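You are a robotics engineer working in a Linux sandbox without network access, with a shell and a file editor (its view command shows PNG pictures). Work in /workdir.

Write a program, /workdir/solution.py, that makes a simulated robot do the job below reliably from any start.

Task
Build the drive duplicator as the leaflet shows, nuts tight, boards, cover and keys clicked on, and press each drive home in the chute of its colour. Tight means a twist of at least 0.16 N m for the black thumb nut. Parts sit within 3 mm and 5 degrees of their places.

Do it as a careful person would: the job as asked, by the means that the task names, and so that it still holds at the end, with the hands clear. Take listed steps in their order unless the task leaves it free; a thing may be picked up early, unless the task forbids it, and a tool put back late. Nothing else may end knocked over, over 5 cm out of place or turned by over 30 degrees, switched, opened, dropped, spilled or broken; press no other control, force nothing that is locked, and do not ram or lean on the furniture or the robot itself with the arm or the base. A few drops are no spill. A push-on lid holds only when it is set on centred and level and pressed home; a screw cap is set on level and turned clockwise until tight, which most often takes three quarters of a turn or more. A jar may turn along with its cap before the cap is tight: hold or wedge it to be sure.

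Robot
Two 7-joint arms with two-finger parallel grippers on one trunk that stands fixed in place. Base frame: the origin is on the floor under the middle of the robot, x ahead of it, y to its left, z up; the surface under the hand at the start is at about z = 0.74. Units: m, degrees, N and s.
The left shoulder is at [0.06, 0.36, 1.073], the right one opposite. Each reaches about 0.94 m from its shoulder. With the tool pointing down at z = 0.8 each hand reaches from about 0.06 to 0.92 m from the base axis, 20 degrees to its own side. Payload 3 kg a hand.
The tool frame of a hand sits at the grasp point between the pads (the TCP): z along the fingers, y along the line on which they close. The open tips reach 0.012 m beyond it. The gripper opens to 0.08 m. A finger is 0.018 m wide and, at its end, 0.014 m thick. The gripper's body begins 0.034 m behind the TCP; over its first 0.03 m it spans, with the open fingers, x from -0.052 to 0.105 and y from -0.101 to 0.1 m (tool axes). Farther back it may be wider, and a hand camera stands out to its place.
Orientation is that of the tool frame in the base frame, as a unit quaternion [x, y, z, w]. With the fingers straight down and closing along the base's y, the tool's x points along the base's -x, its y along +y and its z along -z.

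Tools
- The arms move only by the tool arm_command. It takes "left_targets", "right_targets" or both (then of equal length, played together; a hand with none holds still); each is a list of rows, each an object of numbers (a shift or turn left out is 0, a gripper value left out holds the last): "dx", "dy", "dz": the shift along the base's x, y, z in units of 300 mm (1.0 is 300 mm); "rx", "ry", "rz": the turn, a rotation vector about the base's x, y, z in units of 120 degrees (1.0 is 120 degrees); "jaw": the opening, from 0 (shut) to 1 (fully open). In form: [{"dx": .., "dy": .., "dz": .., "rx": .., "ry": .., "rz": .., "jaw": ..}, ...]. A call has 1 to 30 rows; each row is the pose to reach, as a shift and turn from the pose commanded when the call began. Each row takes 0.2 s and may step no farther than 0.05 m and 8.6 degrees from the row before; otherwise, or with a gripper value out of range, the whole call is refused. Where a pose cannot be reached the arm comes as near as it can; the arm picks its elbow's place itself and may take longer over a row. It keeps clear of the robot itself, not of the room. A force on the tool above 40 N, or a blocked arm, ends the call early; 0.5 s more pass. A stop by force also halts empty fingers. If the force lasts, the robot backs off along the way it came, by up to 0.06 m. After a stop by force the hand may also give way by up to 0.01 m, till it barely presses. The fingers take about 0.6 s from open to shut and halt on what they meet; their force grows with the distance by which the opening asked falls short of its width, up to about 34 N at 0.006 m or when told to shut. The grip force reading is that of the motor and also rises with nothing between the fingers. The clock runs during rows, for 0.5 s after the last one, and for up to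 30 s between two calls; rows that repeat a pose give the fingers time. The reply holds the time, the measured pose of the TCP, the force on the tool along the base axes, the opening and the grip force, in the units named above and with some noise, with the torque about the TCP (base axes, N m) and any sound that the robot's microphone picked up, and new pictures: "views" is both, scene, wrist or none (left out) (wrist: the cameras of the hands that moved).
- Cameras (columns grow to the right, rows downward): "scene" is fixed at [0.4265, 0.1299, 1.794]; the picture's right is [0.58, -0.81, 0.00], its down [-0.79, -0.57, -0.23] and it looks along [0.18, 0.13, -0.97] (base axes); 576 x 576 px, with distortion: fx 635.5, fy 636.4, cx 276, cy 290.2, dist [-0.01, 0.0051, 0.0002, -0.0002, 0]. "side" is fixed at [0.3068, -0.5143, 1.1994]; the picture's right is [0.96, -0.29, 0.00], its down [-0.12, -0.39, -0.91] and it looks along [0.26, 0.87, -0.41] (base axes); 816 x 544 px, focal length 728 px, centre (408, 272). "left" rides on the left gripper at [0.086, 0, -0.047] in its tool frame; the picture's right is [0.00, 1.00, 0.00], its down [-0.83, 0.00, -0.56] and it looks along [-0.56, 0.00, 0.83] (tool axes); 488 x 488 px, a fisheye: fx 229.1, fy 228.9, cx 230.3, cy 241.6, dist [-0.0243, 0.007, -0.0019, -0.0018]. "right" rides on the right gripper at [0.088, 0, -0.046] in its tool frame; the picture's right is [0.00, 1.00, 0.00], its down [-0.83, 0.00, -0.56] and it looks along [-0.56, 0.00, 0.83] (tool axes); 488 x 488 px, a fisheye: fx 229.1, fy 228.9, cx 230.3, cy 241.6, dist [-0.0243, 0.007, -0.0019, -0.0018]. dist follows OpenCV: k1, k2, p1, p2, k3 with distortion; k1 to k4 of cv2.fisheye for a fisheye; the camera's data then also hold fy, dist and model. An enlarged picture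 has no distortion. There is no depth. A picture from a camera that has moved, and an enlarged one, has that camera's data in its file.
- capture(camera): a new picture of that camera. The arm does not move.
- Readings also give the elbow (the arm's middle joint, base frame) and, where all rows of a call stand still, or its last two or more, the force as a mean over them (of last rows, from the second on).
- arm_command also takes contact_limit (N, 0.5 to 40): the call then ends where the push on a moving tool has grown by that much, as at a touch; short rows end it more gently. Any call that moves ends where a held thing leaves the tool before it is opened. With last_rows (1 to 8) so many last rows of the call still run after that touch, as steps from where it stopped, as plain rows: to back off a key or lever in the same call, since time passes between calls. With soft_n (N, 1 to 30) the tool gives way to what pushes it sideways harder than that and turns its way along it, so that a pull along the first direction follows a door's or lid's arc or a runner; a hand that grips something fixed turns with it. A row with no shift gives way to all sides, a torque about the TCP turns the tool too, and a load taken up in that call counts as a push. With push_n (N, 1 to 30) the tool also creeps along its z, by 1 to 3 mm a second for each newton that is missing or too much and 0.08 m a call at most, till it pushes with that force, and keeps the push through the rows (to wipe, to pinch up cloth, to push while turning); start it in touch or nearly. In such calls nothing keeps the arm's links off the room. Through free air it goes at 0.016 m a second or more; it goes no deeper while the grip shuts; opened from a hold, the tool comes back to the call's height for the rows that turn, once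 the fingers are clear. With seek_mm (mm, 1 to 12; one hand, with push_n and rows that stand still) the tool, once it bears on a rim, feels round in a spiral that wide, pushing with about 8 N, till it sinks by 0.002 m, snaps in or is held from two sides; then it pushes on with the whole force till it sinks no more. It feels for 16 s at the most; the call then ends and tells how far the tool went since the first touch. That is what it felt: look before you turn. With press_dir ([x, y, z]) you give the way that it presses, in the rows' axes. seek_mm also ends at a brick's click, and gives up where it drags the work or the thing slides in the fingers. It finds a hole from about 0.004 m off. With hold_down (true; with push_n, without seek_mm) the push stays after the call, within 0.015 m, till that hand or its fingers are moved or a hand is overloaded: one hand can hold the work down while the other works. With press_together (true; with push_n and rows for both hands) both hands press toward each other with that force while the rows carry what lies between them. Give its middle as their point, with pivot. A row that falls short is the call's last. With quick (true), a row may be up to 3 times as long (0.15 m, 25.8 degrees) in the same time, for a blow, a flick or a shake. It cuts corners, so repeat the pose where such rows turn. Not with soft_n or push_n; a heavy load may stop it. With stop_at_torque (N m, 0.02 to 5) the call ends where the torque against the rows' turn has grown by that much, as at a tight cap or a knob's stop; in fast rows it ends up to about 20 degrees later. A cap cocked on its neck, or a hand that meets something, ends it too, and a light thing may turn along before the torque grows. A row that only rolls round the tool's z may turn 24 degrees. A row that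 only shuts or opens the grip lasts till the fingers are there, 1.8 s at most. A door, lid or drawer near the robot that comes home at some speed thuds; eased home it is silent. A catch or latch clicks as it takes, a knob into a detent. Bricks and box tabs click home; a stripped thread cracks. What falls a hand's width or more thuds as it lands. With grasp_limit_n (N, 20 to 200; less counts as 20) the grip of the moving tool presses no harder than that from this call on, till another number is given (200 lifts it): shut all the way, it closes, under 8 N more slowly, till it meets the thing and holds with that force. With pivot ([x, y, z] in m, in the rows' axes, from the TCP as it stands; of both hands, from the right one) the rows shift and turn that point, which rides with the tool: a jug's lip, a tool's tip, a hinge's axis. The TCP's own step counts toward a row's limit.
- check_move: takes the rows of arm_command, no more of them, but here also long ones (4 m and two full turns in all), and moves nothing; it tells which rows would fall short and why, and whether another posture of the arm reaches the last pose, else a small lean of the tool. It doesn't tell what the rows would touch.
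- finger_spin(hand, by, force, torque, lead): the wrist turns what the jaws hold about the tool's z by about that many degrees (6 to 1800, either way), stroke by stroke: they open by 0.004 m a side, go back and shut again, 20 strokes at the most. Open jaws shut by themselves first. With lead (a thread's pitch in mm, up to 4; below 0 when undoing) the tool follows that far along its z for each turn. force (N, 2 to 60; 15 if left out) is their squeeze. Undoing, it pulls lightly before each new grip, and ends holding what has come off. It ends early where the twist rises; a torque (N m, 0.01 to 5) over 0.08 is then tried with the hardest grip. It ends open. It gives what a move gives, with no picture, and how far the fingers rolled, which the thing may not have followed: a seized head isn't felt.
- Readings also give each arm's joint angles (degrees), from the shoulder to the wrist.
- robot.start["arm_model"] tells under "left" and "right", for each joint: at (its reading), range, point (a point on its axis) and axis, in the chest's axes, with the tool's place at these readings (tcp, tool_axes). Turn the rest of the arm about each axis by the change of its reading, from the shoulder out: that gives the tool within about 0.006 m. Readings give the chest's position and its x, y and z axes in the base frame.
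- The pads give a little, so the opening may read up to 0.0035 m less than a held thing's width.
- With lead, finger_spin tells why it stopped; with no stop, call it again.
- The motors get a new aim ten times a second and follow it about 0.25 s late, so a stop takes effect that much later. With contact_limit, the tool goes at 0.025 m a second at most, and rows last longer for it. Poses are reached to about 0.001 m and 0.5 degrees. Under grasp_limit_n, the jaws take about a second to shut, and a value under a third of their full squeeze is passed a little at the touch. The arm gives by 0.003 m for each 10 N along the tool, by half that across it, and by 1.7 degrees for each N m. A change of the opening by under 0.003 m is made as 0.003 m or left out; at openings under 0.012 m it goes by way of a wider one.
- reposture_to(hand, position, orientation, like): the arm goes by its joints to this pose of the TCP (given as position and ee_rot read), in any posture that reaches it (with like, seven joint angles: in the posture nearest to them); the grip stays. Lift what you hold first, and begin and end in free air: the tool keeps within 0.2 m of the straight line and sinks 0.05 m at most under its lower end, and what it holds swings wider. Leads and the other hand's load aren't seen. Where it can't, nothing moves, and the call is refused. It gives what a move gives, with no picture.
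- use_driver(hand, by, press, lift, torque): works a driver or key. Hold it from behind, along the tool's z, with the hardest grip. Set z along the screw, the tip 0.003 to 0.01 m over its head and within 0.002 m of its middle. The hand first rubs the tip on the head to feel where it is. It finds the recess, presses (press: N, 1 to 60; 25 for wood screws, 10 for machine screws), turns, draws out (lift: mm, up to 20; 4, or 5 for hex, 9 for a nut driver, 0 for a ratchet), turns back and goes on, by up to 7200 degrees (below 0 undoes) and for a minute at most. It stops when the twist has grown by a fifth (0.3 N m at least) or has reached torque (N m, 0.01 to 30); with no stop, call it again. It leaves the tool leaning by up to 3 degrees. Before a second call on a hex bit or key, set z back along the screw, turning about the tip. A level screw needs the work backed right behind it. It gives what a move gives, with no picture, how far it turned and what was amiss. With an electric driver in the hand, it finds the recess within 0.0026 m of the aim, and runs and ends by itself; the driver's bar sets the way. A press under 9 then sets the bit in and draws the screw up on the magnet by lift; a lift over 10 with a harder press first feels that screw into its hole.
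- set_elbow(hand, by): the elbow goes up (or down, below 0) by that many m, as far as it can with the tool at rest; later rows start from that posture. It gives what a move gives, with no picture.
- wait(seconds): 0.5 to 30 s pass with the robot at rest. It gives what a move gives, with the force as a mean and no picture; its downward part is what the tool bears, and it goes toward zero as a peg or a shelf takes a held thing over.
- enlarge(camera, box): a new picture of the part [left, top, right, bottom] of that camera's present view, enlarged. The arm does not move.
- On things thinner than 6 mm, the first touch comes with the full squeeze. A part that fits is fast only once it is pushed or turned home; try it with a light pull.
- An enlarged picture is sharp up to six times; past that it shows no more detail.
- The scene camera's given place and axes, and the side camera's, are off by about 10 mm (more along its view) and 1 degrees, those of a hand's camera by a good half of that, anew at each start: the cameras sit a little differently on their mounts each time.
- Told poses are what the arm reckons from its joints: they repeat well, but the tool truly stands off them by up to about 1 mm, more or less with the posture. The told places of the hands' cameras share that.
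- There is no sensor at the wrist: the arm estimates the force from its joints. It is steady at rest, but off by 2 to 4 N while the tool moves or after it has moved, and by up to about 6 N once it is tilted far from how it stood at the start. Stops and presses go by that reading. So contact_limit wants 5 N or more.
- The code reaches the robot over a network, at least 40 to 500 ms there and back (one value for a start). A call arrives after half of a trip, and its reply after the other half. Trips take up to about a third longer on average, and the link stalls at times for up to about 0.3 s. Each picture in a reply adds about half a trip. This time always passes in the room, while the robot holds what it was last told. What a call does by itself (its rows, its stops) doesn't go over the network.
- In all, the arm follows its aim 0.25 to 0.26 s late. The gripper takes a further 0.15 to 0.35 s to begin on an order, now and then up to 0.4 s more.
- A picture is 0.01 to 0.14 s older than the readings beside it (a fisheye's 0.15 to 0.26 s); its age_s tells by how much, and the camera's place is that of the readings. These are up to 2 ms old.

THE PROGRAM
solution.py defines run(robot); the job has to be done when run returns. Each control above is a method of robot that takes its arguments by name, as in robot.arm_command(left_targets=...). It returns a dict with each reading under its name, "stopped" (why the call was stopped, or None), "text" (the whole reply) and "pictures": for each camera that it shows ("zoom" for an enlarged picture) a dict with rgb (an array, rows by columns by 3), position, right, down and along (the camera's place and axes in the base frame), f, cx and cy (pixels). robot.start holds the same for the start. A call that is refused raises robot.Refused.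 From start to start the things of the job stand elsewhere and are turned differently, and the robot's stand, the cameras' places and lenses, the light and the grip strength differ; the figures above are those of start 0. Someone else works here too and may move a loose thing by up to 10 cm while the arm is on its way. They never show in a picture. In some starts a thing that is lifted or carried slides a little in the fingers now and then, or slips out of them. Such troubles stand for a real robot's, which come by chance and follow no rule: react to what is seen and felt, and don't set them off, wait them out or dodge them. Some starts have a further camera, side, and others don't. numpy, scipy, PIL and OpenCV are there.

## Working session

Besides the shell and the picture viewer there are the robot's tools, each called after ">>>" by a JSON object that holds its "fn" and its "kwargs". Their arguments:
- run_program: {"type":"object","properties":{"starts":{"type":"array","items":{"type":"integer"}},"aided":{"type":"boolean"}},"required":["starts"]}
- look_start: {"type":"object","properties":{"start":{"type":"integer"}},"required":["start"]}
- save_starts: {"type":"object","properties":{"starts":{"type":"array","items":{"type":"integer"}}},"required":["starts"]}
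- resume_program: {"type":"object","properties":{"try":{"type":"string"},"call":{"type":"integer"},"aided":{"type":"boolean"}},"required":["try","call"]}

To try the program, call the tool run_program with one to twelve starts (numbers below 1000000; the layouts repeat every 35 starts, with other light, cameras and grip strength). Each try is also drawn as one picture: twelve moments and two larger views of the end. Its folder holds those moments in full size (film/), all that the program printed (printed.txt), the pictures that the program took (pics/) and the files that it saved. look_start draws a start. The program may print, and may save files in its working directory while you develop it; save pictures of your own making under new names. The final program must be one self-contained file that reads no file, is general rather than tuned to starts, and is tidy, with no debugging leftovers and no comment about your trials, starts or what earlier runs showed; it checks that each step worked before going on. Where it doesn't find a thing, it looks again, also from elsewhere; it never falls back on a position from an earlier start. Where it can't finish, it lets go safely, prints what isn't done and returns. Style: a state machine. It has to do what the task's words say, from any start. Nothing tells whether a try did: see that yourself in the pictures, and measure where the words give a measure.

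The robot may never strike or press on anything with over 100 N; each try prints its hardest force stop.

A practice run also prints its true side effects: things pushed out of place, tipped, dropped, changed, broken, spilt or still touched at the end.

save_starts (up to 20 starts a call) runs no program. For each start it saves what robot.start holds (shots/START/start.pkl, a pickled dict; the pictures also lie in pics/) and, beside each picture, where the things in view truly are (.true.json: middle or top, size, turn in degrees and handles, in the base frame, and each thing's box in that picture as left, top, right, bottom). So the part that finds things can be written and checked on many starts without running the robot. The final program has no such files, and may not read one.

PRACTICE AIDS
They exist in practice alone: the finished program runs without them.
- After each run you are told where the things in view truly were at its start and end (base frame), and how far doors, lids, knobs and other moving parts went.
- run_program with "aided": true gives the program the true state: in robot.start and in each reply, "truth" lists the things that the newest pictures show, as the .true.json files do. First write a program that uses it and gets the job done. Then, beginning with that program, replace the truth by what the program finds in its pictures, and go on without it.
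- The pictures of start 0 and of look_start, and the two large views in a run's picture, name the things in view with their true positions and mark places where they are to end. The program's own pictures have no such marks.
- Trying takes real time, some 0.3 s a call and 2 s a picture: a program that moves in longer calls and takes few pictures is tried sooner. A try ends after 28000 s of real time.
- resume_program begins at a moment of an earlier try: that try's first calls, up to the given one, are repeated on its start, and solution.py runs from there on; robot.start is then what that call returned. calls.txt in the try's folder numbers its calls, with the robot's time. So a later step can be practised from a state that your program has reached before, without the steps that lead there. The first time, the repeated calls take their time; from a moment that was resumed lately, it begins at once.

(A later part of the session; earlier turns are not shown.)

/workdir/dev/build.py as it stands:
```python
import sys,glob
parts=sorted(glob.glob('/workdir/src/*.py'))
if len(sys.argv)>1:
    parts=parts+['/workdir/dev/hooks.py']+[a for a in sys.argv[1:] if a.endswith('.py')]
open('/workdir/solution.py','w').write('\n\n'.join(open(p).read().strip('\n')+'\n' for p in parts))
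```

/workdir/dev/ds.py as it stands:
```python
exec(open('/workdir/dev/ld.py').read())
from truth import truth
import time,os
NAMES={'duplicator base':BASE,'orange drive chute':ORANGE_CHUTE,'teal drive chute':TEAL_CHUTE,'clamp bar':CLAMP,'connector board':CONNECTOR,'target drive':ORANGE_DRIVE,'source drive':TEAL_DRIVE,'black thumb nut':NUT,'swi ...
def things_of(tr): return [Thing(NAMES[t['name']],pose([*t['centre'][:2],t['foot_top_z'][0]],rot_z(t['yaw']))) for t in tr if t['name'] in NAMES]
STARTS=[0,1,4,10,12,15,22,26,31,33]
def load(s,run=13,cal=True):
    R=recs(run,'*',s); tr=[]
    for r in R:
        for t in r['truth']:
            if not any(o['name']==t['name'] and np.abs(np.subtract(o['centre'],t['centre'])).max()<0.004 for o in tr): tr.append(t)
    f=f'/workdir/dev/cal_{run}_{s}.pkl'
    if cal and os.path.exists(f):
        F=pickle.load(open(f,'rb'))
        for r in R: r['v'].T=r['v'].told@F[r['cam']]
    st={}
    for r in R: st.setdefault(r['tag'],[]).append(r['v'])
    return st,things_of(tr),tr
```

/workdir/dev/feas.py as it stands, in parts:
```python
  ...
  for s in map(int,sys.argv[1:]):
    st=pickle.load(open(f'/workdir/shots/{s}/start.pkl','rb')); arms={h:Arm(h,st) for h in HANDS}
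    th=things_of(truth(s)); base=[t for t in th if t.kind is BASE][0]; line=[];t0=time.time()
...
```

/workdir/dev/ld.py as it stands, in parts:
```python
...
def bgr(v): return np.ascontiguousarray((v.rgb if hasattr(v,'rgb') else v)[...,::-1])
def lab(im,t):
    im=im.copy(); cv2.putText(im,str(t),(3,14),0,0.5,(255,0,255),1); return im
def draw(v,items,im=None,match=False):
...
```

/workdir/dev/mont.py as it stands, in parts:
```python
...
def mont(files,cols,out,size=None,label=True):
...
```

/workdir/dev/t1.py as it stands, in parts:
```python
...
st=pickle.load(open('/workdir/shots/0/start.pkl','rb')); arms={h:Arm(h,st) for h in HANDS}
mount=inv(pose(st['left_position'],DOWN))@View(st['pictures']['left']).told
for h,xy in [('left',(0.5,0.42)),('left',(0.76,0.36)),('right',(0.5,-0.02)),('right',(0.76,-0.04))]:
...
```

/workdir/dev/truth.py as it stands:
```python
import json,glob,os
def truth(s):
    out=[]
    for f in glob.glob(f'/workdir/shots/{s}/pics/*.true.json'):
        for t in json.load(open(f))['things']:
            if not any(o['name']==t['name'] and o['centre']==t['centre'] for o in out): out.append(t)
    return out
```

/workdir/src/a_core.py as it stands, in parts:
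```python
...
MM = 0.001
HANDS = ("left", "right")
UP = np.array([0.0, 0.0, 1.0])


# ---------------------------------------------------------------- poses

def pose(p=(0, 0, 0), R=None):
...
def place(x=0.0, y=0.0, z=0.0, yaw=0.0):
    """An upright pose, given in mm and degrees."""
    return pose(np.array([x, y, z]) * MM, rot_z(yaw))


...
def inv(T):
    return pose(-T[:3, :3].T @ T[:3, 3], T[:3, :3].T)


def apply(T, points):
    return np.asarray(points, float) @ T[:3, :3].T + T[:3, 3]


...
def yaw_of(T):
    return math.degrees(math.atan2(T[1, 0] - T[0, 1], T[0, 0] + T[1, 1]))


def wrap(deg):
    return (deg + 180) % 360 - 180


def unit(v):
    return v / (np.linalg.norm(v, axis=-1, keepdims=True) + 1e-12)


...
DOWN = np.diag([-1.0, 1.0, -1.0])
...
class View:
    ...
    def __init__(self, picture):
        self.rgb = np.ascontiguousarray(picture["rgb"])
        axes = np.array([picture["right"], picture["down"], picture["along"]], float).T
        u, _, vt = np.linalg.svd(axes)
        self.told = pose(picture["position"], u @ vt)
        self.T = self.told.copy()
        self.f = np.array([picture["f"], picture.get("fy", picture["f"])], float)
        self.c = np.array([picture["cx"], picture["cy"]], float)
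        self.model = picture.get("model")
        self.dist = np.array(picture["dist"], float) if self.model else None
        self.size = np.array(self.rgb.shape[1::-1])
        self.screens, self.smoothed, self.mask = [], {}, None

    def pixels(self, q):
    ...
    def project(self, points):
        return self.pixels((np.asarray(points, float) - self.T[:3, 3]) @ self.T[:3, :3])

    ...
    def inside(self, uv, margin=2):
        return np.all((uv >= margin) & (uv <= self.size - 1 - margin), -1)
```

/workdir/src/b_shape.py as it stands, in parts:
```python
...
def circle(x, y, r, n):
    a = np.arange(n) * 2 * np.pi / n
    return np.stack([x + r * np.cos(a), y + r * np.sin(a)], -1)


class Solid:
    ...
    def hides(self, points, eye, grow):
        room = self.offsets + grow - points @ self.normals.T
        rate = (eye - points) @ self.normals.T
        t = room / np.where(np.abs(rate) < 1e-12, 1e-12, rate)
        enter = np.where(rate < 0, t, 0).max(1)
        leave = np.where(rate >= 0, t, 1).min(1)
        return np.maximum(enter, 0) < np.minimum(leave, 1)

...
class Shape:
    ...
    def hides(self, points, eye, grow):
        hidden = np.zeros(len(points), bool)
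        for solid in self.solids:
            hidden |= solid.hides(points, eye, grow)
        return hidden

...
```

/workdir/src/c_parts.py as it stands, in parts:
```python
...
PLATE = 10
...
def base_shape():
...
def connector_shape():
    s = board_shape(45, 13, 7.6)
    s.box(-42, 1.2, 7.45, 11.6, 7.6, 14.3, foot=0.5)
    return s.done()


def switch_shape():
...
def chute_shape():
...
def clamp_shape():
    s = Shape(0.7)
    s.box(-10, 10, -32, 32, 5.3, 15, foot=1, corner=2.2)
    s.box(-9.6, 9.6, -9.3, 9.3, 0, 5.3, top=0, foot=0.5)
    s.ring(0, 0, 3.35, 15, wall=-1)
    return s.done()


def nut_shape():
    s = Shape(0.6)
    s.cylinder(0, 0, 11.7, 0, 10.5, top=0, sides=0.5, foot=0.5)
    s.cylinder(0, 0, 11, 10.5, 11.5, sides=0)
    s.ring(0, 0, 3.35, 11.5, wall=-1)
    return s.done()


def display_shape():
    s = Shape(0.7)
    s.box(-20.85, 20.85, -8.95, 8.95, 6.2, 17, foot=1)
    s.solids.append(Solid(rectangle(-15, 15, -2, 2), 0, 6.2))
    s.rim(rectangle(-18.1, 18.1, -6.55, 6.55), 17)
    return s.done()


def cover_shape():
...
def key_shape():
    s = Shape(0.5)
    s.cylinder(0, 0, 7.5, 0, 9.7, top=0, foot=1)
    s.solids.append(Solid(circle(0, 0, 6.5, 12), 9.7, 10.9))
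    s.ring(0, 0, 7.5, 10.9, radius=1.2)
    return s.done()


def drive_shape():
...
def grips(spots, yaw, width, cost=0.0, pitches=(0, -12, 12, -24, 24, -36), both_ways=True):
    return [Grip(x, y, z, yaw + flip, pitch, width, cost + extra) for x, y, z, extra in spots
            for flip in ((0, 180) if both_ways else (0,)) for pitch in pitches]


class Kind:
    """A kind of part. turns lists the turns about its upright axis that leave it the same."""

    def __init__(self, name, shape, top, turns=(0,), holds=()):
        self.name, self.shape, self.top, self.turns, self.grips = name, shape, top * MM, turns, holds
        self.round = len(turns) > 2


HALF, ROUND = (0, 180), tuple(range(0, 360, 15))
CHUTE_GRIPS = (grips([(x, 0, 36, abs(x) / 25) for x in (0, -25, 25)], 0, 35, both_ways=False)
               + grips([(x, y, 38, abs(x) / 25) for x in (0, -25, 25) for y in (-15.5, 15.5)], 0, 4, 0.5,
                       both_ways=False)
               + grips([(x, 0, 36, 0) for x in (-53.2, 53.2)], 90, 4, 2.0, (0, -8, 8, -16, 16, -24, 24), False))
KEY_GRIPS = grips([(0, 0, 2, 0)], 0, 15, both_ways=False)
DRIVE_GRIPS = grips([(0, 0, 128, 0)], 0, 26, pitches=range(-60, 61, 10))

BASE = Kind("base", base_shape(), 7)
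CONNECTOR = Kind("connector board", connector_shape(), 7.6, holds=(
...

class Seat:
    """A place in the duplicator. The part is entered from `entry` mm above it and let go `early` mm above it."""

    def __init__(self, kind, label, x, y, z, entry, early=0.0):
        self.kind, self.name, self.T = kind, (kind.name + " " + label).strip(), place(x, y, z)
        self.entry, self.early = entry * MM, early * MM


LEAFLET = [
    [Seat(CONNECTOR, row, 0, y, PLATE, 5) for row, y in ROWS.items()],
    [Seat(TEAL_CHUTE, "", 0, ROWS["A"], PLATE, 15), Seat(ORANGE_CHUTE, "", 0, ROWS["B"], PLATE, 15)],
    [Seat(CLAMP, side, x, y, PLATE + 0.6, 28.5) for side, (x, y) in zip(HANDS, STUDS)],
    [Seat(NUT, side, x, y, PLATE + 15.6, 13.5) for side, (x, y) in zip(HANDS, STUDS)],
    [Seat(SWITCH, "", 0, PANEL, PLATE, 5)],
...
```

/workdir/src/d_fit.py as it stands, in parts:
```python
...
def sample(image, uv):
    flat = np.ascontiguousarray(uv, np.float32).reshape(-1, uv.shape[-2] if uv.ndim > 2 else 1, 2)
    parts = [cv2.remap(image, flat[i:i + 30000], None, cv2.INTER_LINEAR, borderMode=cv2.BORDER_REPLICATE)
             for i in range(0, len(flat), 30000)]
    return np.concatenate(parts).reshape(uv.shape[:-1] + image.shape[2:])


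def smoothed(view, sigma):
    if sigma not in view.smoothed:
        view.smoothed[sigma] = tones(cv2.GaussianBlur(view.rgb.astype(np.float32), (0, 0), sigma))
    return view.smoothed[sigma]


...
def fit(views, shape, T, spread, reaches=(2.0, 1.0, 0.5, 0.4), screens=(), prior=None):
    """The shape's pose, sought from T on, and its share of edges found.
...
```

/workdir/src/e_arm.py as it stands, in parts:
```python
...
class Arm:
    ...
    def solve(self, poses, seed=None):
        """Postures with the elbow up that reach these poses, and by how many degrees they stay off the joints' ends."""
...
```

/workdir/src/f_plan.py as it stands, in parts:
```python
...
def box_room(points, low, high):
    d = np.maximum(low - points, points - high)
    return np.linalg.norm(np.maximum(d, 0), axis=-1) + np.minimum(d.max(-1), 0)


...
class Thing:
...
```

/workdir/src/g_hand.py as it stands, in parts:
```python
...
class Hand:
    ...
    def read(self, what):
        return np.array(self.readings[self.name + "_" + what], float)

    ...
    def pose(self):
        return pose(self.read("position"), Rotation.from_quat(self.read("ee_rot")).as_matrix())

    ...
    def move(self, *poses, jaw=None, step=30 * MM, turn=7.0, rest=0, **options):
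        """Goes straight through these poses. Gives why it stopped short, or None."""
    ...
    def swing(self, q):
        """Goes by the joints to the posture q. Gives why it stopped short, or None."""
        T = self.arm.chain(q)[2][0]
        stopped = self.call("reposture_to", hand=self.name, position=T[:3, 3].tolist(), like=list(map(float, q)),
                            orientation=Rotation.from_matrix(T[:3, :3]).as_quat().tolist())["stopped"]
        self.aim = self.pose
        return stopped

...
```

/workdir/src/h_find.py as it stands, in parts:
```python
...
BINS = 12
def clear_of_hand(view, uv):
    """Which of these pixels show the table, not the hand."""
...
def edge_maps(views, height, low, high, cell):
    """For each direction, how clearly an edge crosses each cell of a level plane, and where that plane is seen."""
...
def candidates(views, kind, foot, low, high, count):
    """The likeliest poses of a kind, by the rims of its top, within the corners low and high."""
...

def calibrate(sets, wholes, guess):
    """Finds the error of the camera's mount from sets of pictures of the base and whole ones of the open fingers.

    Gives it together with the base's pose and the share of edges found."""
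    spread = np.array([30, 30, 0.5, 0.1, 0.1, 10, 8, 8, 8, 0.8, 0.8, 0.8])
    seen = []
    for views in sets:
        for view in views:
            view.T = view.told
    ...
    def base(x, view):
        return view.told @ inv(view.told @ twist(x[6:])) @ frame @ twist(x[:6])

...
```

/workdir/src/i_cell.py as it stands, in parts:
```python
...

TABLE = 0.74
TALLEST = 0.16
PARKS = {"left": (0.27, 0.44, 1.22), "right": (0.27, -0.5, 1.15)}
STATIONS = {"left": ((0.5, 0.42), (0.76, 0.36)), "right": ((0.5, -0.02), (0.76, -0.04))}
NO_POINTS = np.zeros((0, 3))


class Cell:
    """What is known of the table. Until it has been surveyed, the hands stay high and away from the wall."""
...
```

View /workdir/v/a.png

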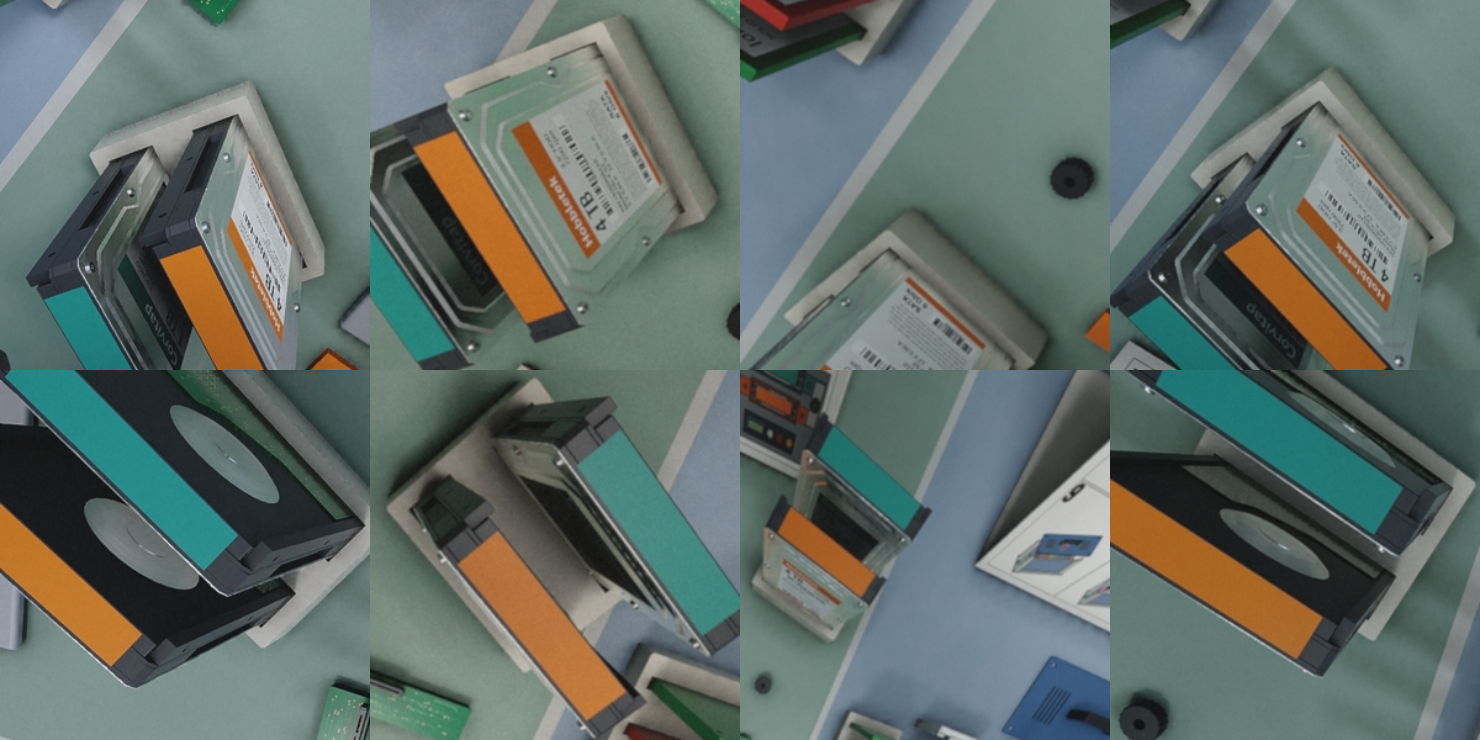

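```bash
cd /workdir && python3 - <<'EOF'
p='src/c_parts.py'; s=open(p).read()
s=s.replace('''class Kind:
    """A kind of part. turns lists the turns about its upright axis that leave it the same."""

    def __init__(self, name, shape, top, turns=(0,), holds=()):
        self.name, self.shape, self.top, self.turns, self.grips = name, shape, top * MM, turns, holds
        self.round = len(turns) > 2
''','''class Paint:
    """A patch of one colour on top of a part or on its front or back. Colours are tones less those of the base."""

    def __init__(self, colour, x, y, z):
        self.colour = np.array(colour)
        self.normal = np.array([0, np.sign(y), 0]) if np.ndim(z) else UP
        spans = [np.linspace(*span, 5) if np.ndim(span) else [span] for span in (x, y, z)]
        self.points = np.stack(np.meshgrid(*spans), -1).reshape(-1, 3) * MM


GREY, WHITE, BLACK, SILVER = (-0.05, 0, 0), (0.2, 0.02, 0.03), (-1.15, -0.03, 0), (-0.4, -0.04, 0)
GREEN, TEAL, ORANGE = (-0.65, -0.42, 0), (-0.55, -0.5, -0.16), (-0.4, 0.31, 0.47)
RED, YELLOW, SCREEN = (-0.67, 0.58, 0.3), (-0.15, 0.08, 0.52), (-0.15, -0.05, 0.09)


class Kind:
    """A kind of part. top is the height of its clearest rims; turns lists the turns that leave it the same."""

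    def __init__(self, name, shape, top, paints, turns=(0,), holds=()):
        self.name, self.shape, self.top, self.paints = name, shape, top * MM, paints
        self.turns, self.grips, self.round = turns, holds, len(turns) > 2
''')
a=s.index('BASE = Kind('); b=s.index('class Seat')
s=s[:a]+'''BASE = Kind("base", base_shape(), 7, [Paint(GREY, (-90, 90), (-68, -62), PLATE)])
CONNECTOR = Kind("connector board", connector_shape(), 7.6,
                 [Paint(GREEN, (5, 40), (-11, -8), 7.6), Paint(GREEN, (-40, 40), (-6, 0), 7.6),
                  Paint(BLACK, (-38, -3), (9, 10), 14.3)],
                 holds=grips([(x, 0, 1.3, abs(x) / 20) for x in (0, -18, 18)], 0, 26)
                 + grips([(-20, 9.5, 8.6, 0)], 90, 44, 3.0))
CHUTE, KEY, DRIVE = chute_shape(), key_shape(), drive_shape()
TEAL_CHUTE, ORANGE_CHUTE = (
    Kind(name + " chute", CHUTE, 51, [Paint(colour, (-50, 50), y, 51.3) for y in (-15.6, 15.6)], HALF, CHUTE_GRIPS)
    for name, colour in (("teal", TEAL), ("orange", ORANGE)))
CLAMP = Kind("clamp bar", clamp_shape(), 15, [Paint(GREY, (-6, 6), y, 15) for y in ((-28, -8), (8, 28))], HALF,
             grips([(0, 0, 6, 0)], 90, 20, 1.0, both_ways=False) + grips([(0, 0, 6, 0)], 0, 64, both_ways=False))
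NUT = Kind("thumb nut", nut_shape(), 11.5, [Paint(BLACK, (-7, 7), (-7, 7), 11.5)], ROUND,
           grips([(0, 0, 2, 0)], 0, 23.5, both_ways=False))
SWITCH = Kind("switch board", switch_shape(), 7.2,
              [Paint(GREEN, (-55, 55), y, 7.8) for y in (-12, 12)] + [Paint(BLACK, (-48, -20), (-3, 3), 14)],
              holds=grips([(26, 0, 14.8, 0)], 90, 52.6) + grips([(14, 0, 14.8, 0)], 90, 28.6, 1.0)
              + grips([(x, 0, 1.3, abs(x) / 50) for x in (0, -50, 50)], 0, 32))
DISPLAY = Kind("display", display_shape(), 17, [Paint(SCREEN, (-14, 14), (-4, 4), 17)], HALF,
               grips([(0, 0, 7, 0)], 0, 18, both_ways=False) + grips([(0, 0, 7, 0)], 90, 41.7, both_ways=False))
COVER = Kind("cover", cover_shape(), 16.1, [Paint(BLACK, (-58, 58), y, 16.1) for y in (-15, 15)],
             holds=grips([(x, 0, 4, abs(x) / 60) for x in (0, -54, 54, -58, 58)], 0, 39,
                         pitches=(0, -12, 12, -20, 20, -28, 28, -36)))
WHITE_KEY, RED_KEY, YELLOW_KEY = (
    Kind(name + " key", KEY, 10, [Paint(colour, (-4, 4), (-4, 4), 10.9)], ROUND, KEY_GRIPS)
    for name, colour in (("white", WHITE), ("red", RED), ("yellow", YELLOW)))
TEAL_DRIVE, ORANGE_DRIVE = (
    Kind(name + " drive", DRIVE, 146, [Paint(colour, x, (-6, 6), 147) for x in ((-35, -5), (5, 35))]
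         + [Paint(SILVER, (-35, 35), -12.6, (128, 140)), Paint(BLACK, (-35, 35), 12.6, (128, 140))], holds=DRIVE_GRIPS)
    for name, colour in (("teal", TEAL), ("orange", ORANGE)))


'''+s[b:]
open(p,'w').write(s)
p='src/h_find.py'; s=open(p).read()
a=s.index("def calibrate")
s=s[:a]+'''def colours(view, kind, paint, T):
    """The tones of a patch of paint, or None where the view doesn't show it."""
    eye = apply(inv(T), view.T[:3, 3])
    uv = view.project(apply(T, paint.points))
    shown = clear_of_hand(view, uv) & (unit(eye - paint.points) @ paint.normal > 0.2)
    shown &= ~kind.shape.hides(paint.points, eye, -0.8 * MM)
    return sample(smoothed(view, 0.7), uv[shown]) - view.grey if shown.mean() > 0.5 else None


def likeness(views, kind, T):
    """How well a kind's colours agree with the pictures, from 0 to 1. The best view counts, since others may glare."""
    matches = []
    for paint in kind.paints:
        found = [tones for tones in (colours(view, kind, paint, T) for view in views) if tones is not None]
        if found:
            matches.append(max(np.mean(np.exp(-0.5 * np.sum(((tones - paint.colour) / (0.4, 0.15, 0.13)) ** 2, 1)))
                               for tones in found))
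    return np.mean(matches) if matches else 0.0


def showing(views, shape, T):
    """Those of the views that show a good share of the shape."""
    points = apply(T, shape.corners)
    return [view for view in views if view.inside(view.project(points)).any()]


def search(views, kinds, low, high, others=(), count=8):
    """Sightings (score, kind, pose) of these kinds, which have one shape, between the corners low and high.

    views are taken from about one place; others, from elsewhere, only help with the colours."""
    shape, sightings = kinds[0].shape, []
    standing = shape is DRIVE
    for T, _ in candidates(views, kinds[0], TABLE + 4 * MM * standing, low, high, count):
        near, far = showing(views, shape, T), showing(others, shape, T)
        for kind in kinds:
            for turned in [T @ place(yaw=yaw) for yaw in (HALF if len(kind.turns) == 1 else (0,))]:
                if likeness(near + far, kind, turned) > 0.3:
                    spread = (3, 3, 3, 1, 1, 3) if standing else (3, 3, 0.7, 0.3, 0.3, 3)
                    found, support = fit(near, shape, turned, spread, (2.5, 1.2, 0.7))
                    sightings.append((support * likeness(near + far, kind, found) ** 0.7, kind, found))
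    return sightings


def overlap(kind, T, other, at):
    """Whether two things at these poses would stand in each other."""
    return any(np.mean(box_room(apply(inv(B) @ A, a.skin), b.low, b.high) < 0) > 0.3
               for a, A, b, B in ((kind.shape, T, other.shape, at), (other.shape, at, kind.shape, T)))


def choose(sightings, wanted, taken=()):
    """The best sightings, as many of each kind as the list wanted names, no two in one place."""
    wanted, chosen = list(wanted), []
    for score, kind, T in sorted(sightings, key=lambda sighting: -sighting[0]):
        if score > 0.3 and kind in wanted and not any(overlap(kind, T, other.kind, other.T)
                                                      for other in chosen + list(taken)):
            wanted.remove(kind)
            chosen.append(Thing(kind, T))
    return chosen


def stereo(views):
    """Points above the table that the first of these whole pictures, taken side by side, shares with the others."""
    first = views[0]
    uv = np.stack(np.meshgrid(*(np.arange(n, dtype=float) for n in first.size)), -1)
    rays, eye = first.rays(uv), first.T[:3, 3]
    valid = (rays[..., 2] < -0.45) & ((rays @ first.tool[:3, :3]) @ (0.2, 0, 1) > 0.1) & clear_of_hand(first, uv)
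    rays[..., 2] = np.minimum(rays[..., 2], -0.4)
    coarse = rays[::4, ::4] / -rays[::4, ::4, 2:]
    spread = np.float32(uv / 4)

    def mean(image):
        return cv2.blur(image, (7, 7))

    def detail(view):
        image = smoothed(view, 0.7)
        return image - cv2.GaussianBlur(image, (0, 0), 3)

    own, rest = detail(first), [detail(view) for view in views[1:]]
    power = mean(np.sum(own * own, -1))
    drops = 1 / np.linspace(1 / (eye[2] - TABLE + 0.04), 1 / (eye[2] - TABLE - 0.29), 130)
    costs = np.zeros((len(drops), *power.shape), np.float32)
    for cost, drop in zip(costs, drops):
        for view, image in zip(views[1:], rest):
            seen = sample(image, sample(np.float32(view.project(eye + drop * coarse)), spread))
            cost += mean(np.sum((own - seen) ** 2, -1)) / (power + 2e-4) / len(rest)
    best = np.clip(costs.argmin(0), 3, len(drops) - 4)
    far, before, at, after, near = (np.take_along_axis(costs, best[None] + k, 0)[0] for k in (-3, -1, 0, 1, 3))
    for k in range(-4, 5):
        np.put_along_axis(costs, np.clip(best[None] + k, 0, len(drops) - 1), 9, 0)
    valid &= (power > 6e-4) & (at < 0.2) & (np.minimum(far, near) > at + 0.25) & (costs.min(0) > 2 * at + 0.15)
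    level = best + np.clip(0.5 * (before - after) / np.maximum(before - 2 * at + after, 1e-6), -1, 1)
    drop = np.interp(level[valid], np.arange(len(drops)), drops)
    points = eye + rays[valid] * (drop / -rays[valid][:, 2])[:, None]
    return points[points[:, 2] > TABLE + 8 * MM]


def columns(points, things):
    """Posts that stand for the points which belong to none of these things and don't stand alone."""
    for thing in things:
        points = points[box_room(apply(inv(thing.T), points), thing.kind.shape.low, thing.kind.shape.high) > 9 * MM]
    cells, counts = np.unique(np.round(points / (7 * MM)), axis=0, return_counts=True)
    cells = cells[counts >= 6] * 7 * MM
    return np.unique(np.vstack([NO_POINTS] + [np.column_stack([cells[:, :2], cells[:, 2] - down])[cells[:, 2] - down > TABLE]
                                              for down in np.arange(15) * 21 * MM]).round(4), axis=0)


def left_edge(views):
    """The y of the first long straight line on the left, where the mat ends before the wall, or None."""
    low, cell = np.array([0.58, 0.58]), 2 * MM
    maps, seen = edge_maps(views, TABLE, low, (0.9, 0.85), cell)
    share = maps[BINS // 2].sum(0) / np.maximum(seen.sum(0), 40)
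    return low[1] + cell * np.argmax(share > 0.55) if share.max() > 0.55 else None


'''+s[a:]
open(p,'w').write(s)
p='src/a_core.py'; s=open(p).read()
s=s.replace("        self.screens, self.smoothed, self.mask = [], {}, None\n","        self.screens, self.smoothed, self.mask, self.grey = [], {}, None, PLATE_TONES\n")
s=s.replace('''UP = np.array([0.0, 0.0, 1.0])
''','''UP = np.array([0.0, 0.0, 1.0])
TABLE = 0.74
NO_POINTS = np.zeros((0, 3))
PLATE_TONES = np.array([5.18, -0.03, -0.03])
''')
open(p,'w').write(s)
p='src/i_cell.py'; s=open(p).read()
s=s.replace("TABLE = 0.74\n","").replace("NO_POINTS = np.zeros((0, 3))\n","")
open(p,'w').write(s)
EOF
cat > dev/t10.py <<'EOF'
exec(open('/workdir/dev/ds.py').read())
GROUPS=[[BASE],[CONNECTOR],[TEAL_CHUTE,ORANGE_CHUTE],[CLAMP],[NUT],[SWITCH],[DISPLAY],[COVER],[WHITE_KEY,RED_KEY,YELLOW_KEY],[TEAL_DRIVE,ORANGE_DRIVE]]
WANT=[BASE]+[s.kind for g in LEAFLET for s in g]
tab={k:[] for k in WANT}; OUT={}
for s in STARTS:
    st,th,tr=load(s); t0=time.time(); S=[]
    Z={k:st[k][1:5]+st[k][6:] for k in ('overl0','overl1','overr0','overr1')}
    for k,vs in Z.items():
        for g in GROUPS: S+=search(vs,g,(0.28,-0.32),(1.0,0.66),[v for j in Z if j!=k for v in Z[j]])
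    ch=choose(S,WANT); OUT[s]=[(t.kind.name,t.T) for t in ch]
    def same(kind,T,t):
        return t.kind is kind and np.linalg.norm(T[:2,3]-t.T[:2,3])<0.005 and (kind.round or min(abs(wrap(yaw_of(T)-yaw_of(t.T)+y)) for y in kind.turns)<6)
    th+=[t for t in ch if t.kind is YELLOW_KEY]
    for kind in tab:
        good=[max([sc for sc,k,T in S if same(k,T,t)]+[0]) for t in th if t.kind is kind]
        bad=max([(sc,np.linalg.norm(T[:2,3]-t.T[:2,3])<0.005) for t in th if t.kind is kind for sc,k,T in S if k is kind and not any(same(k,T,t) for t in th)]+[(0,0)])
        tab[kind].append('%.0f/%.0f%s'%(100*min(good+[9]),100*bad[0],'f' if bad[1] else ''))
    print(s,'%.0fs'%(time.time()-t0),len(ch),[t.kind.name for t in ch if not any(same(t.kind,t.T,u) for u in th)],left_edge(Z['overl0']+Z['overl1']),end='; ',flush=True)
print()
for k in tab: print('%-16s'%k.name,' '.join('%-7s'%x for x in tab[k]))
pickle.dump(OUT,open('/workdir/dev/found13.pkl','wb'))
EOF
python3 dev/t10.py
```

```text
0 35s 17 ['orange drive'] 0.6619999999999999; 1 35s 17 [] None; 4 35s 16 ['white key'] None; 10 32s 17 [] 0.582; 12 35s 16 [] None; 15 37s 17 ['orange drive', 'teal drive', 'base'] None; 22 33s 17 ['teal drive'] 0.582; 26 36s 17 [] 0.582; 31 34s 17 ['clamp bar', 'cover'] None; 33 32s 17 [] 0.61; 
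base             75/30   73/27   51/31   74/27   76/32   42/44   58/35   73/24   72/26   75/30  
connector board  51/39f  51/50   53/48   44/31f  25/26   41/28f  35/36f  53/27f  49/31f  65/31f 
teal chute       68/21   73/0    56/19   60/28   68/19   72/0    66/18   58/0    67/16   70/18  
orange chute     79/39   64/0    49/37   52/23   58/21   64/27   68/22   53/40   60/21   64/17  
clamp bar        91/61   76/52   76/53   79/47   74/46   89/41   84/60   60/50   45/60   67/57  
thumb nut        81/41   78/49   53/42   69/39   75/40   79/43   76/40   69/39   77/42   84/41  
switch board     32/26   73/48f  58/41   56/40f  69/50f  57/40   60/45f  59/40f  67/45   68/44f 
display          71/40   65/44   55/37   53/38   70/39   60/44   60/41   51/40   66/42   77/43  
cover            86/65f  71/50f  78/58f  58/57f  62/49f  40/31f  68/54f  69/55f  0/59    67/57f 
white key        80/37   99/48   69/76   85/43   77/58   78/43   73/63   99/52   84/55   82/49  
red key          76/18   76/19   58/55   49/21   72/12   91/0    67/35   59/12   81/0    82/11  
yellow key       61/21   38/18   43/35   34/23   47/0    53/0    60/23   36/0    56/18   34/17  
teal drive       41/34f  57/55f  49/48f  49/46f  49/47f  50/53f  56/68   72/46f  50/47f  71/60f 
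orange drive     0/31    62/51   59/45f  52/40f  60/48f  59/67   58/48f  79/64f  55/41f  66/46  
```

```bash
cd /workdir && cat > dev/t11.py <<'EOF'
exec(open('/workdir/dev/ds.py').read())
def crop(vs,kind,T,txt,n=244):
    c=apply(T,kind.shape.middle+[0,0,kind.shape.high[2]/2*0.9]); v=min(vs,key=lambda v:np.abs(v.project(c)-244).max())
    u=v.project(apply(T,kind.shape.point)); h=max(40,int(np.ptp(u,axis=0).max()*0.6)); m=((u.min(0)+u.max(0))/2).astype(int)
    im=cv2.copyMakeBorder(draw(v,[(kind.shape,T)]),600,600,600,600,0)[m[1]-h+600:m[1]+h+600,m[0]-h+600:m[0]+h+600]
    return lab(cv2.resize(im,(n,n),interpolation=cv2.INTER_AREA if 2*h>n else cv2.INTER_LINEAR),txt)
if __name__=='__main__':
  ims=[]
  for s,kind in [(4,WHITE_KEY),(22,WHITE_KEY),(31,CLAMP),(0,CLAMP),(31,COVER),(4,RED_KEY),(4,CONNECTOR),(22,TEAL_DRIVE),(0,SWITCH),(12,CONNECTOR),(15,BASE),(15,COVER)]:
    st,th,tr=load(s); Z={k:st[k][1:5]+st[k][6:] for k in ('overl0','overl1','overr0','overr1')}; S=[]
    for k,vs in Z.items(): S+=[(*x,k) for x in search(vs,[kind],(0.28,-0.32),(1.0,0.66),[v for j in Z if j!=k for v in Z[j]])]
    near=lambda T:any(t.kind is kind and np.linalg.norm(T[:2,3]-t.T[:2,3])<0.005 for t in th)
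    b=max([x for x in S if not near(x[2])],key=lambda x:x[0],default=None)
    t=min([t for t in th if t.kind is kind],key=lambda t:max([x[0] for x in S if np.linalg.norm(x[2][:2,3]-t.T[:2,3])<0.005]+[0]))
    k=min(Z,key=lambda k:np.linalg.norm(Z[k][0].T[:2,3]-t.T[:2,3]))
    T,sp=fit(showing(Z[k],kind.shape,t.T),kind.shape,t.T,(3,3,1,.3,.3,3))
    ims+=[crop(Z[b[3]],kind,b[2],'%d false %.2f'%(s,b[0])),crop(Z[k],kind,T,'%d true %.2f %.2f'%(s,sp,likeness(sum(Z.values(),[]),kind,T)))]
  mont(ims,6,'v/a.png')
EOF
python3 dev/t11.py
```

```text
(no output)
```

View /workdir/v/a.png

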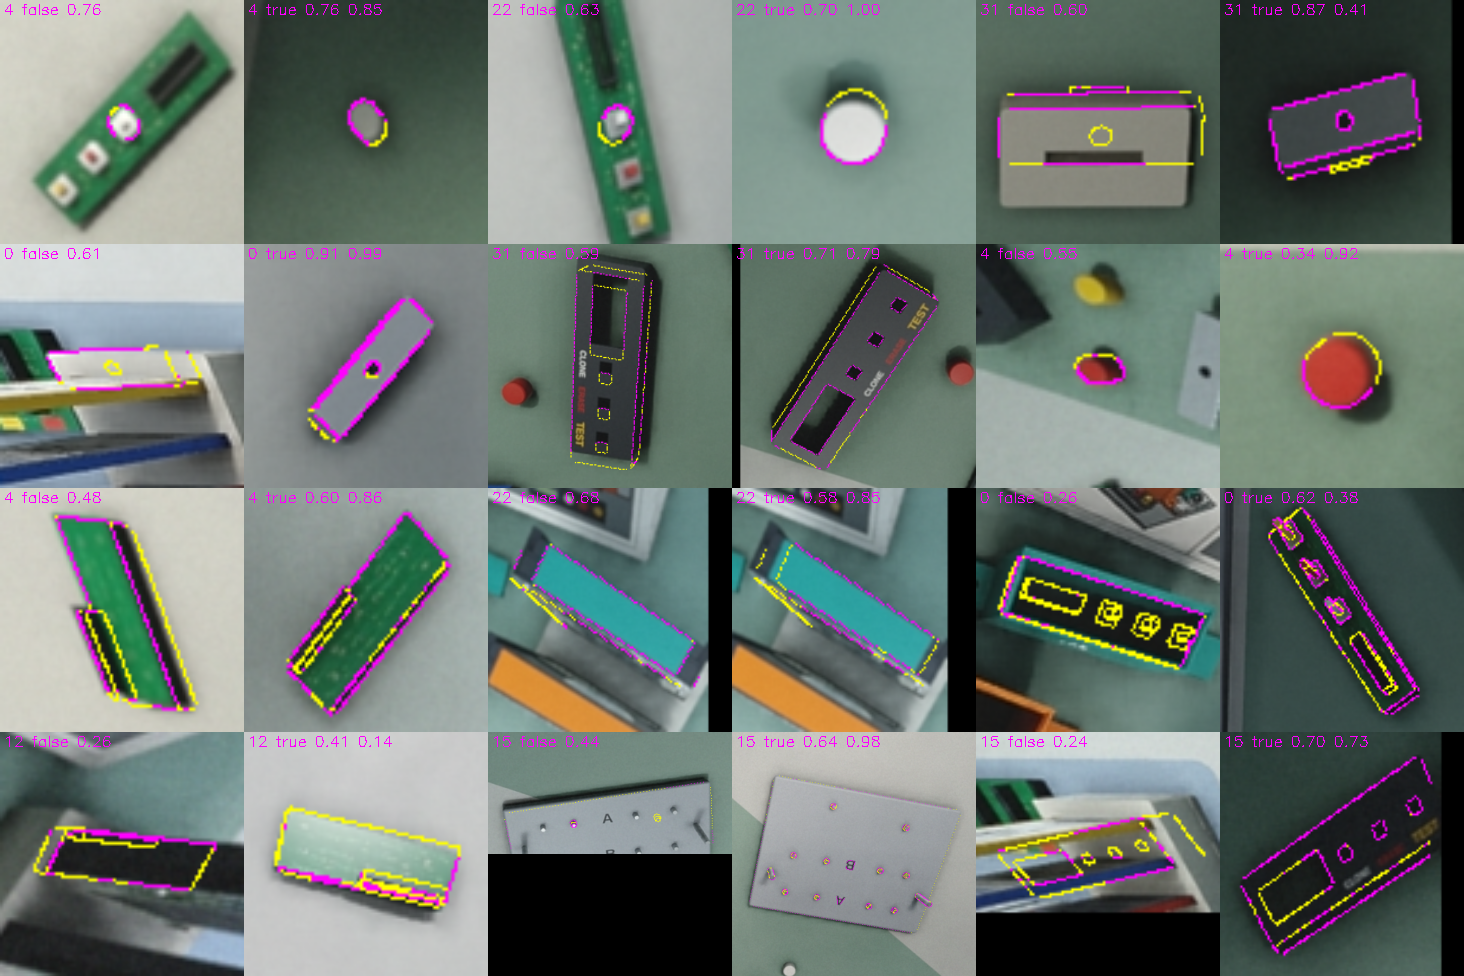

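```bash
cd /workdir && cat > dev/t12.py <<'EOF'
exec(open('/workdir/dev/ds.py').read())
OUT=pickle.load(open('/workdir/dev/found13.pkl','rb')); K={k.name:k for k in NAMES.values()}
ims=[]
for s in (0,10,15):
    st,th,tr=load(s); t0=time.time()
    P=np.vstack([stereo([st[k][0],st[k][5]]) for k in ('overl0','overl1','overr0','overr1')])
    th=[Thing(K[n],T) for n,T in OUT[s]]
    C=columns(P,th); print(len(P),len(C),time.time()-t0)
    res=0.0024
    X,Y=np.meshgrid(np.arange(1.2,0.2,-res),np.arange(0.85,-0.55,-res),indexing='ij')
    G=np.stack([X,Y,0*X+0.74],-1); im=np.zeros(X.shape+(3,),np.uint8)
    for k in ('overl0','overr0','overl1','overr1'):
        v=st[k][0]; uv=v.project(G); m=clear_of_hand(v,uv)&(np.hypot(X-v.T[0,3],Y-v.T[1,3])<0.48)&(((G-v.T[:3,3])@v.tool[:3,:3])@(0.35,0,1)>0)
        im[m]=sample(bgr(v),uv)[m]
    im2=im//2
    for p in C[np.argsort(C[:,2])]:
        c=cv2.applyColorMap(np.uint8([[min(255,(p[2]-0.74)*1000*1.3)]]),cv2.COLORMAP_JET)[0,0].tolist()
        cv2.circle(im2,(int((0.85-p[1])/res),int((1.2-p[0])/res)),1,c,-1)
    ims.append(np.vstack([im,im2]))
cv2.imwrite('v/a.png',np.hstack(ims))
for s in STARTS:
    st,th,tr=load(s)
    maps,seen=edge_maps([st[k][i] for k in ('overl0','overl1') for i in (0,5)],TABLE,np.array([0.58,0.58]),(0.9,0.85),0.002)
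    sh=maps[6].sum(0)/np.maximum(seen.sum(0),40)
    print(s,[(round(0.58+0.002*i,3),round(float(sh[i]),2)) for i in range(1,len(sh)-1) if sh[i]>=sh[i-1] and sh[i]>sh[i+1] and sh[i]>0.25])
EOF
python3 dev/t12.py
```

```text
44697 7778 4.3747878074646
19090 1666 4.243239879608154
22187 3238 4.078749179840088
0 [(0.596, 0.27), (0.664, 0.48), (0.672, 0.96), (0.684, 0.97), (0.69, 0.98)]
1 []
4 []
10 [(0.582, 0.93), (0.596, 0.93)]
12 []
15 []
22 [(0.584, 0.98), (0.592, 0.99)]
26 [(0.582, 0.98), (0.592, 0.98)]
31 []
33 [(0.612, 0.48), (0.622, 0.96), (0.634, 0.98), (0.642, 0.99)]
```

View /workdir/v/a.png

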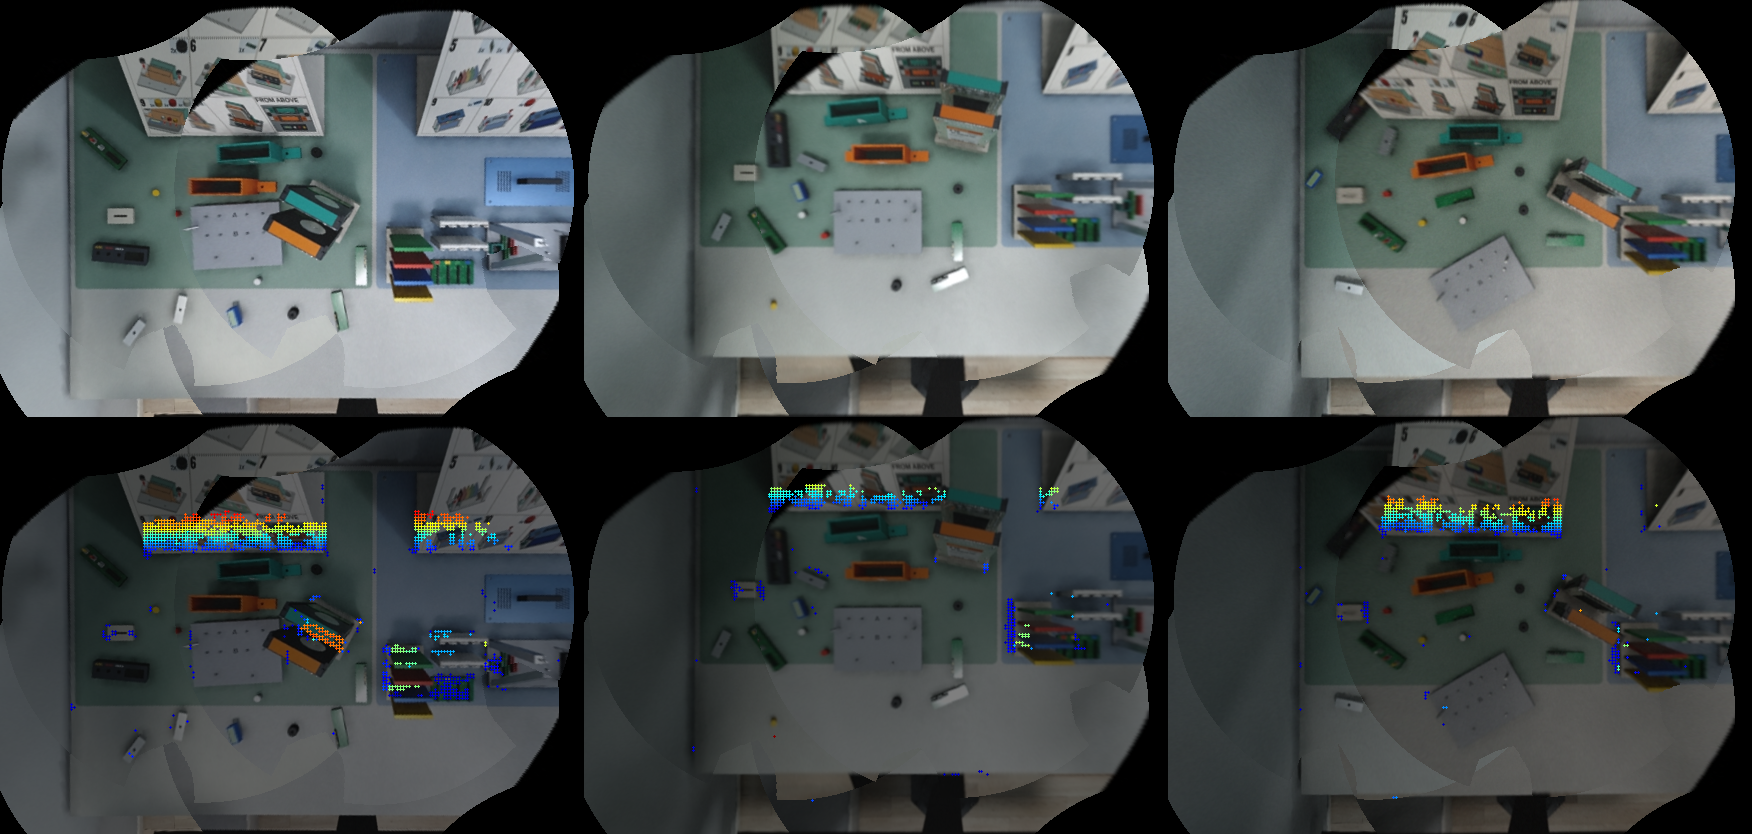

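```bash
cd /workdir && cat > dev/t13.py <<'EOF'
exec(open('/workdir/dev/ds.py').read())
for s in STARTS:
    st,th,tr=load(s)
    maps,seen=edge_maps([st[k][i] for k in ('overl0','overl1') for i in (0,5)],TABLE,np.array([0.62,0.4]),(0.9,0.85),0.002)
    sh=maps[6].sum(0)/np.maximum(seen.sum(0),40)
    S=pickle.load(open(f'/workdir/shots/{s}/start.pkl','rb'))
    print(s,[(round(0.4+0.002*i,3),round(float(sh[i]),2)) for i in range(1,len(sh)-1) if sh[i]>=sh[i-1] and sh[i]>sh[i+1] and sh[i]>0.4],S['left_position'])
EOF
python3 dev/t13.py
cat > dev/e8.py <<'EOF'
def run(robot):
    cell=Cell(robot); h=cell.hands[0]
    for x,z in ((0.6,0.95),(0.4,1.2)):
        h.swing(h.arm.solve(pose((x,0.38,z),DOWN))[0][0])
        st=h.move(pose((x,0.7,z),DOWN),contact_limit=7)
        print(x,z,'wall at',h.pose[1,3]+0.102,bool(st),h.read('ft_force'))
        h.move(pose((x,0.38,z),DOWN))
EOF
python3 dev/build.py dev/e8.py
```

```text
0 [(0.664, 0.5), (0.672, 0.96), (0.684, 0.97), (0.69, 0.98)] [0.398, 0.4877, 1.0843]
1 [(0.518, 0.94), (0.522, 0.95), (0.53, 0.98), (0.54, 0.98)] [0.5475, 0.393, 0.9805]
4 [(0.514, 0.55), (0.524, 0.95), (0.536, 0.98), (0.544, 0.95)] [0.5776, 0.3689, 1.0786]
10 [(0.402, 0.41), (0.572, 0.94), (0.58, 0.94), (0.596, 0.93)] [0.5014, 0.2799, 1.0326]
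12 [(0.522, 0.95), (0.532, 0.99), (0.542, 0.99)] [0.5897, 0.2877, 1.072]
15 [(0.518, 0.93), (0.524, 0.95), (0.53, 0.99), (0.538, 0.97), (0.548, 0.89)] [0.3915, 0.3414, 1.0087]
22 [(0.562, 0.58), (0.574, 0.96), (0.584, 0.98), (0.592, 0.99)] [0.3999, 0.3445, 1.0139]
26 [(0.424, 0.48), (0.562, 0.56), (0.572, 0.95), (0.582, 0.97), (0.592, 0.98)] [0.5352, 0.4182, 1.0002]
31 [(0.522, 0.95), (0.53, 0.98), (0.54, 0.96), (0.546, 0.93)] [0.4797, 0.2938, 1.0421]
33 [(0.612, 0.51), (0.622, 0.96), (0.634, 0.98), (0.642, 0.99)] [0.406, 0.4086, 1.0258]
```

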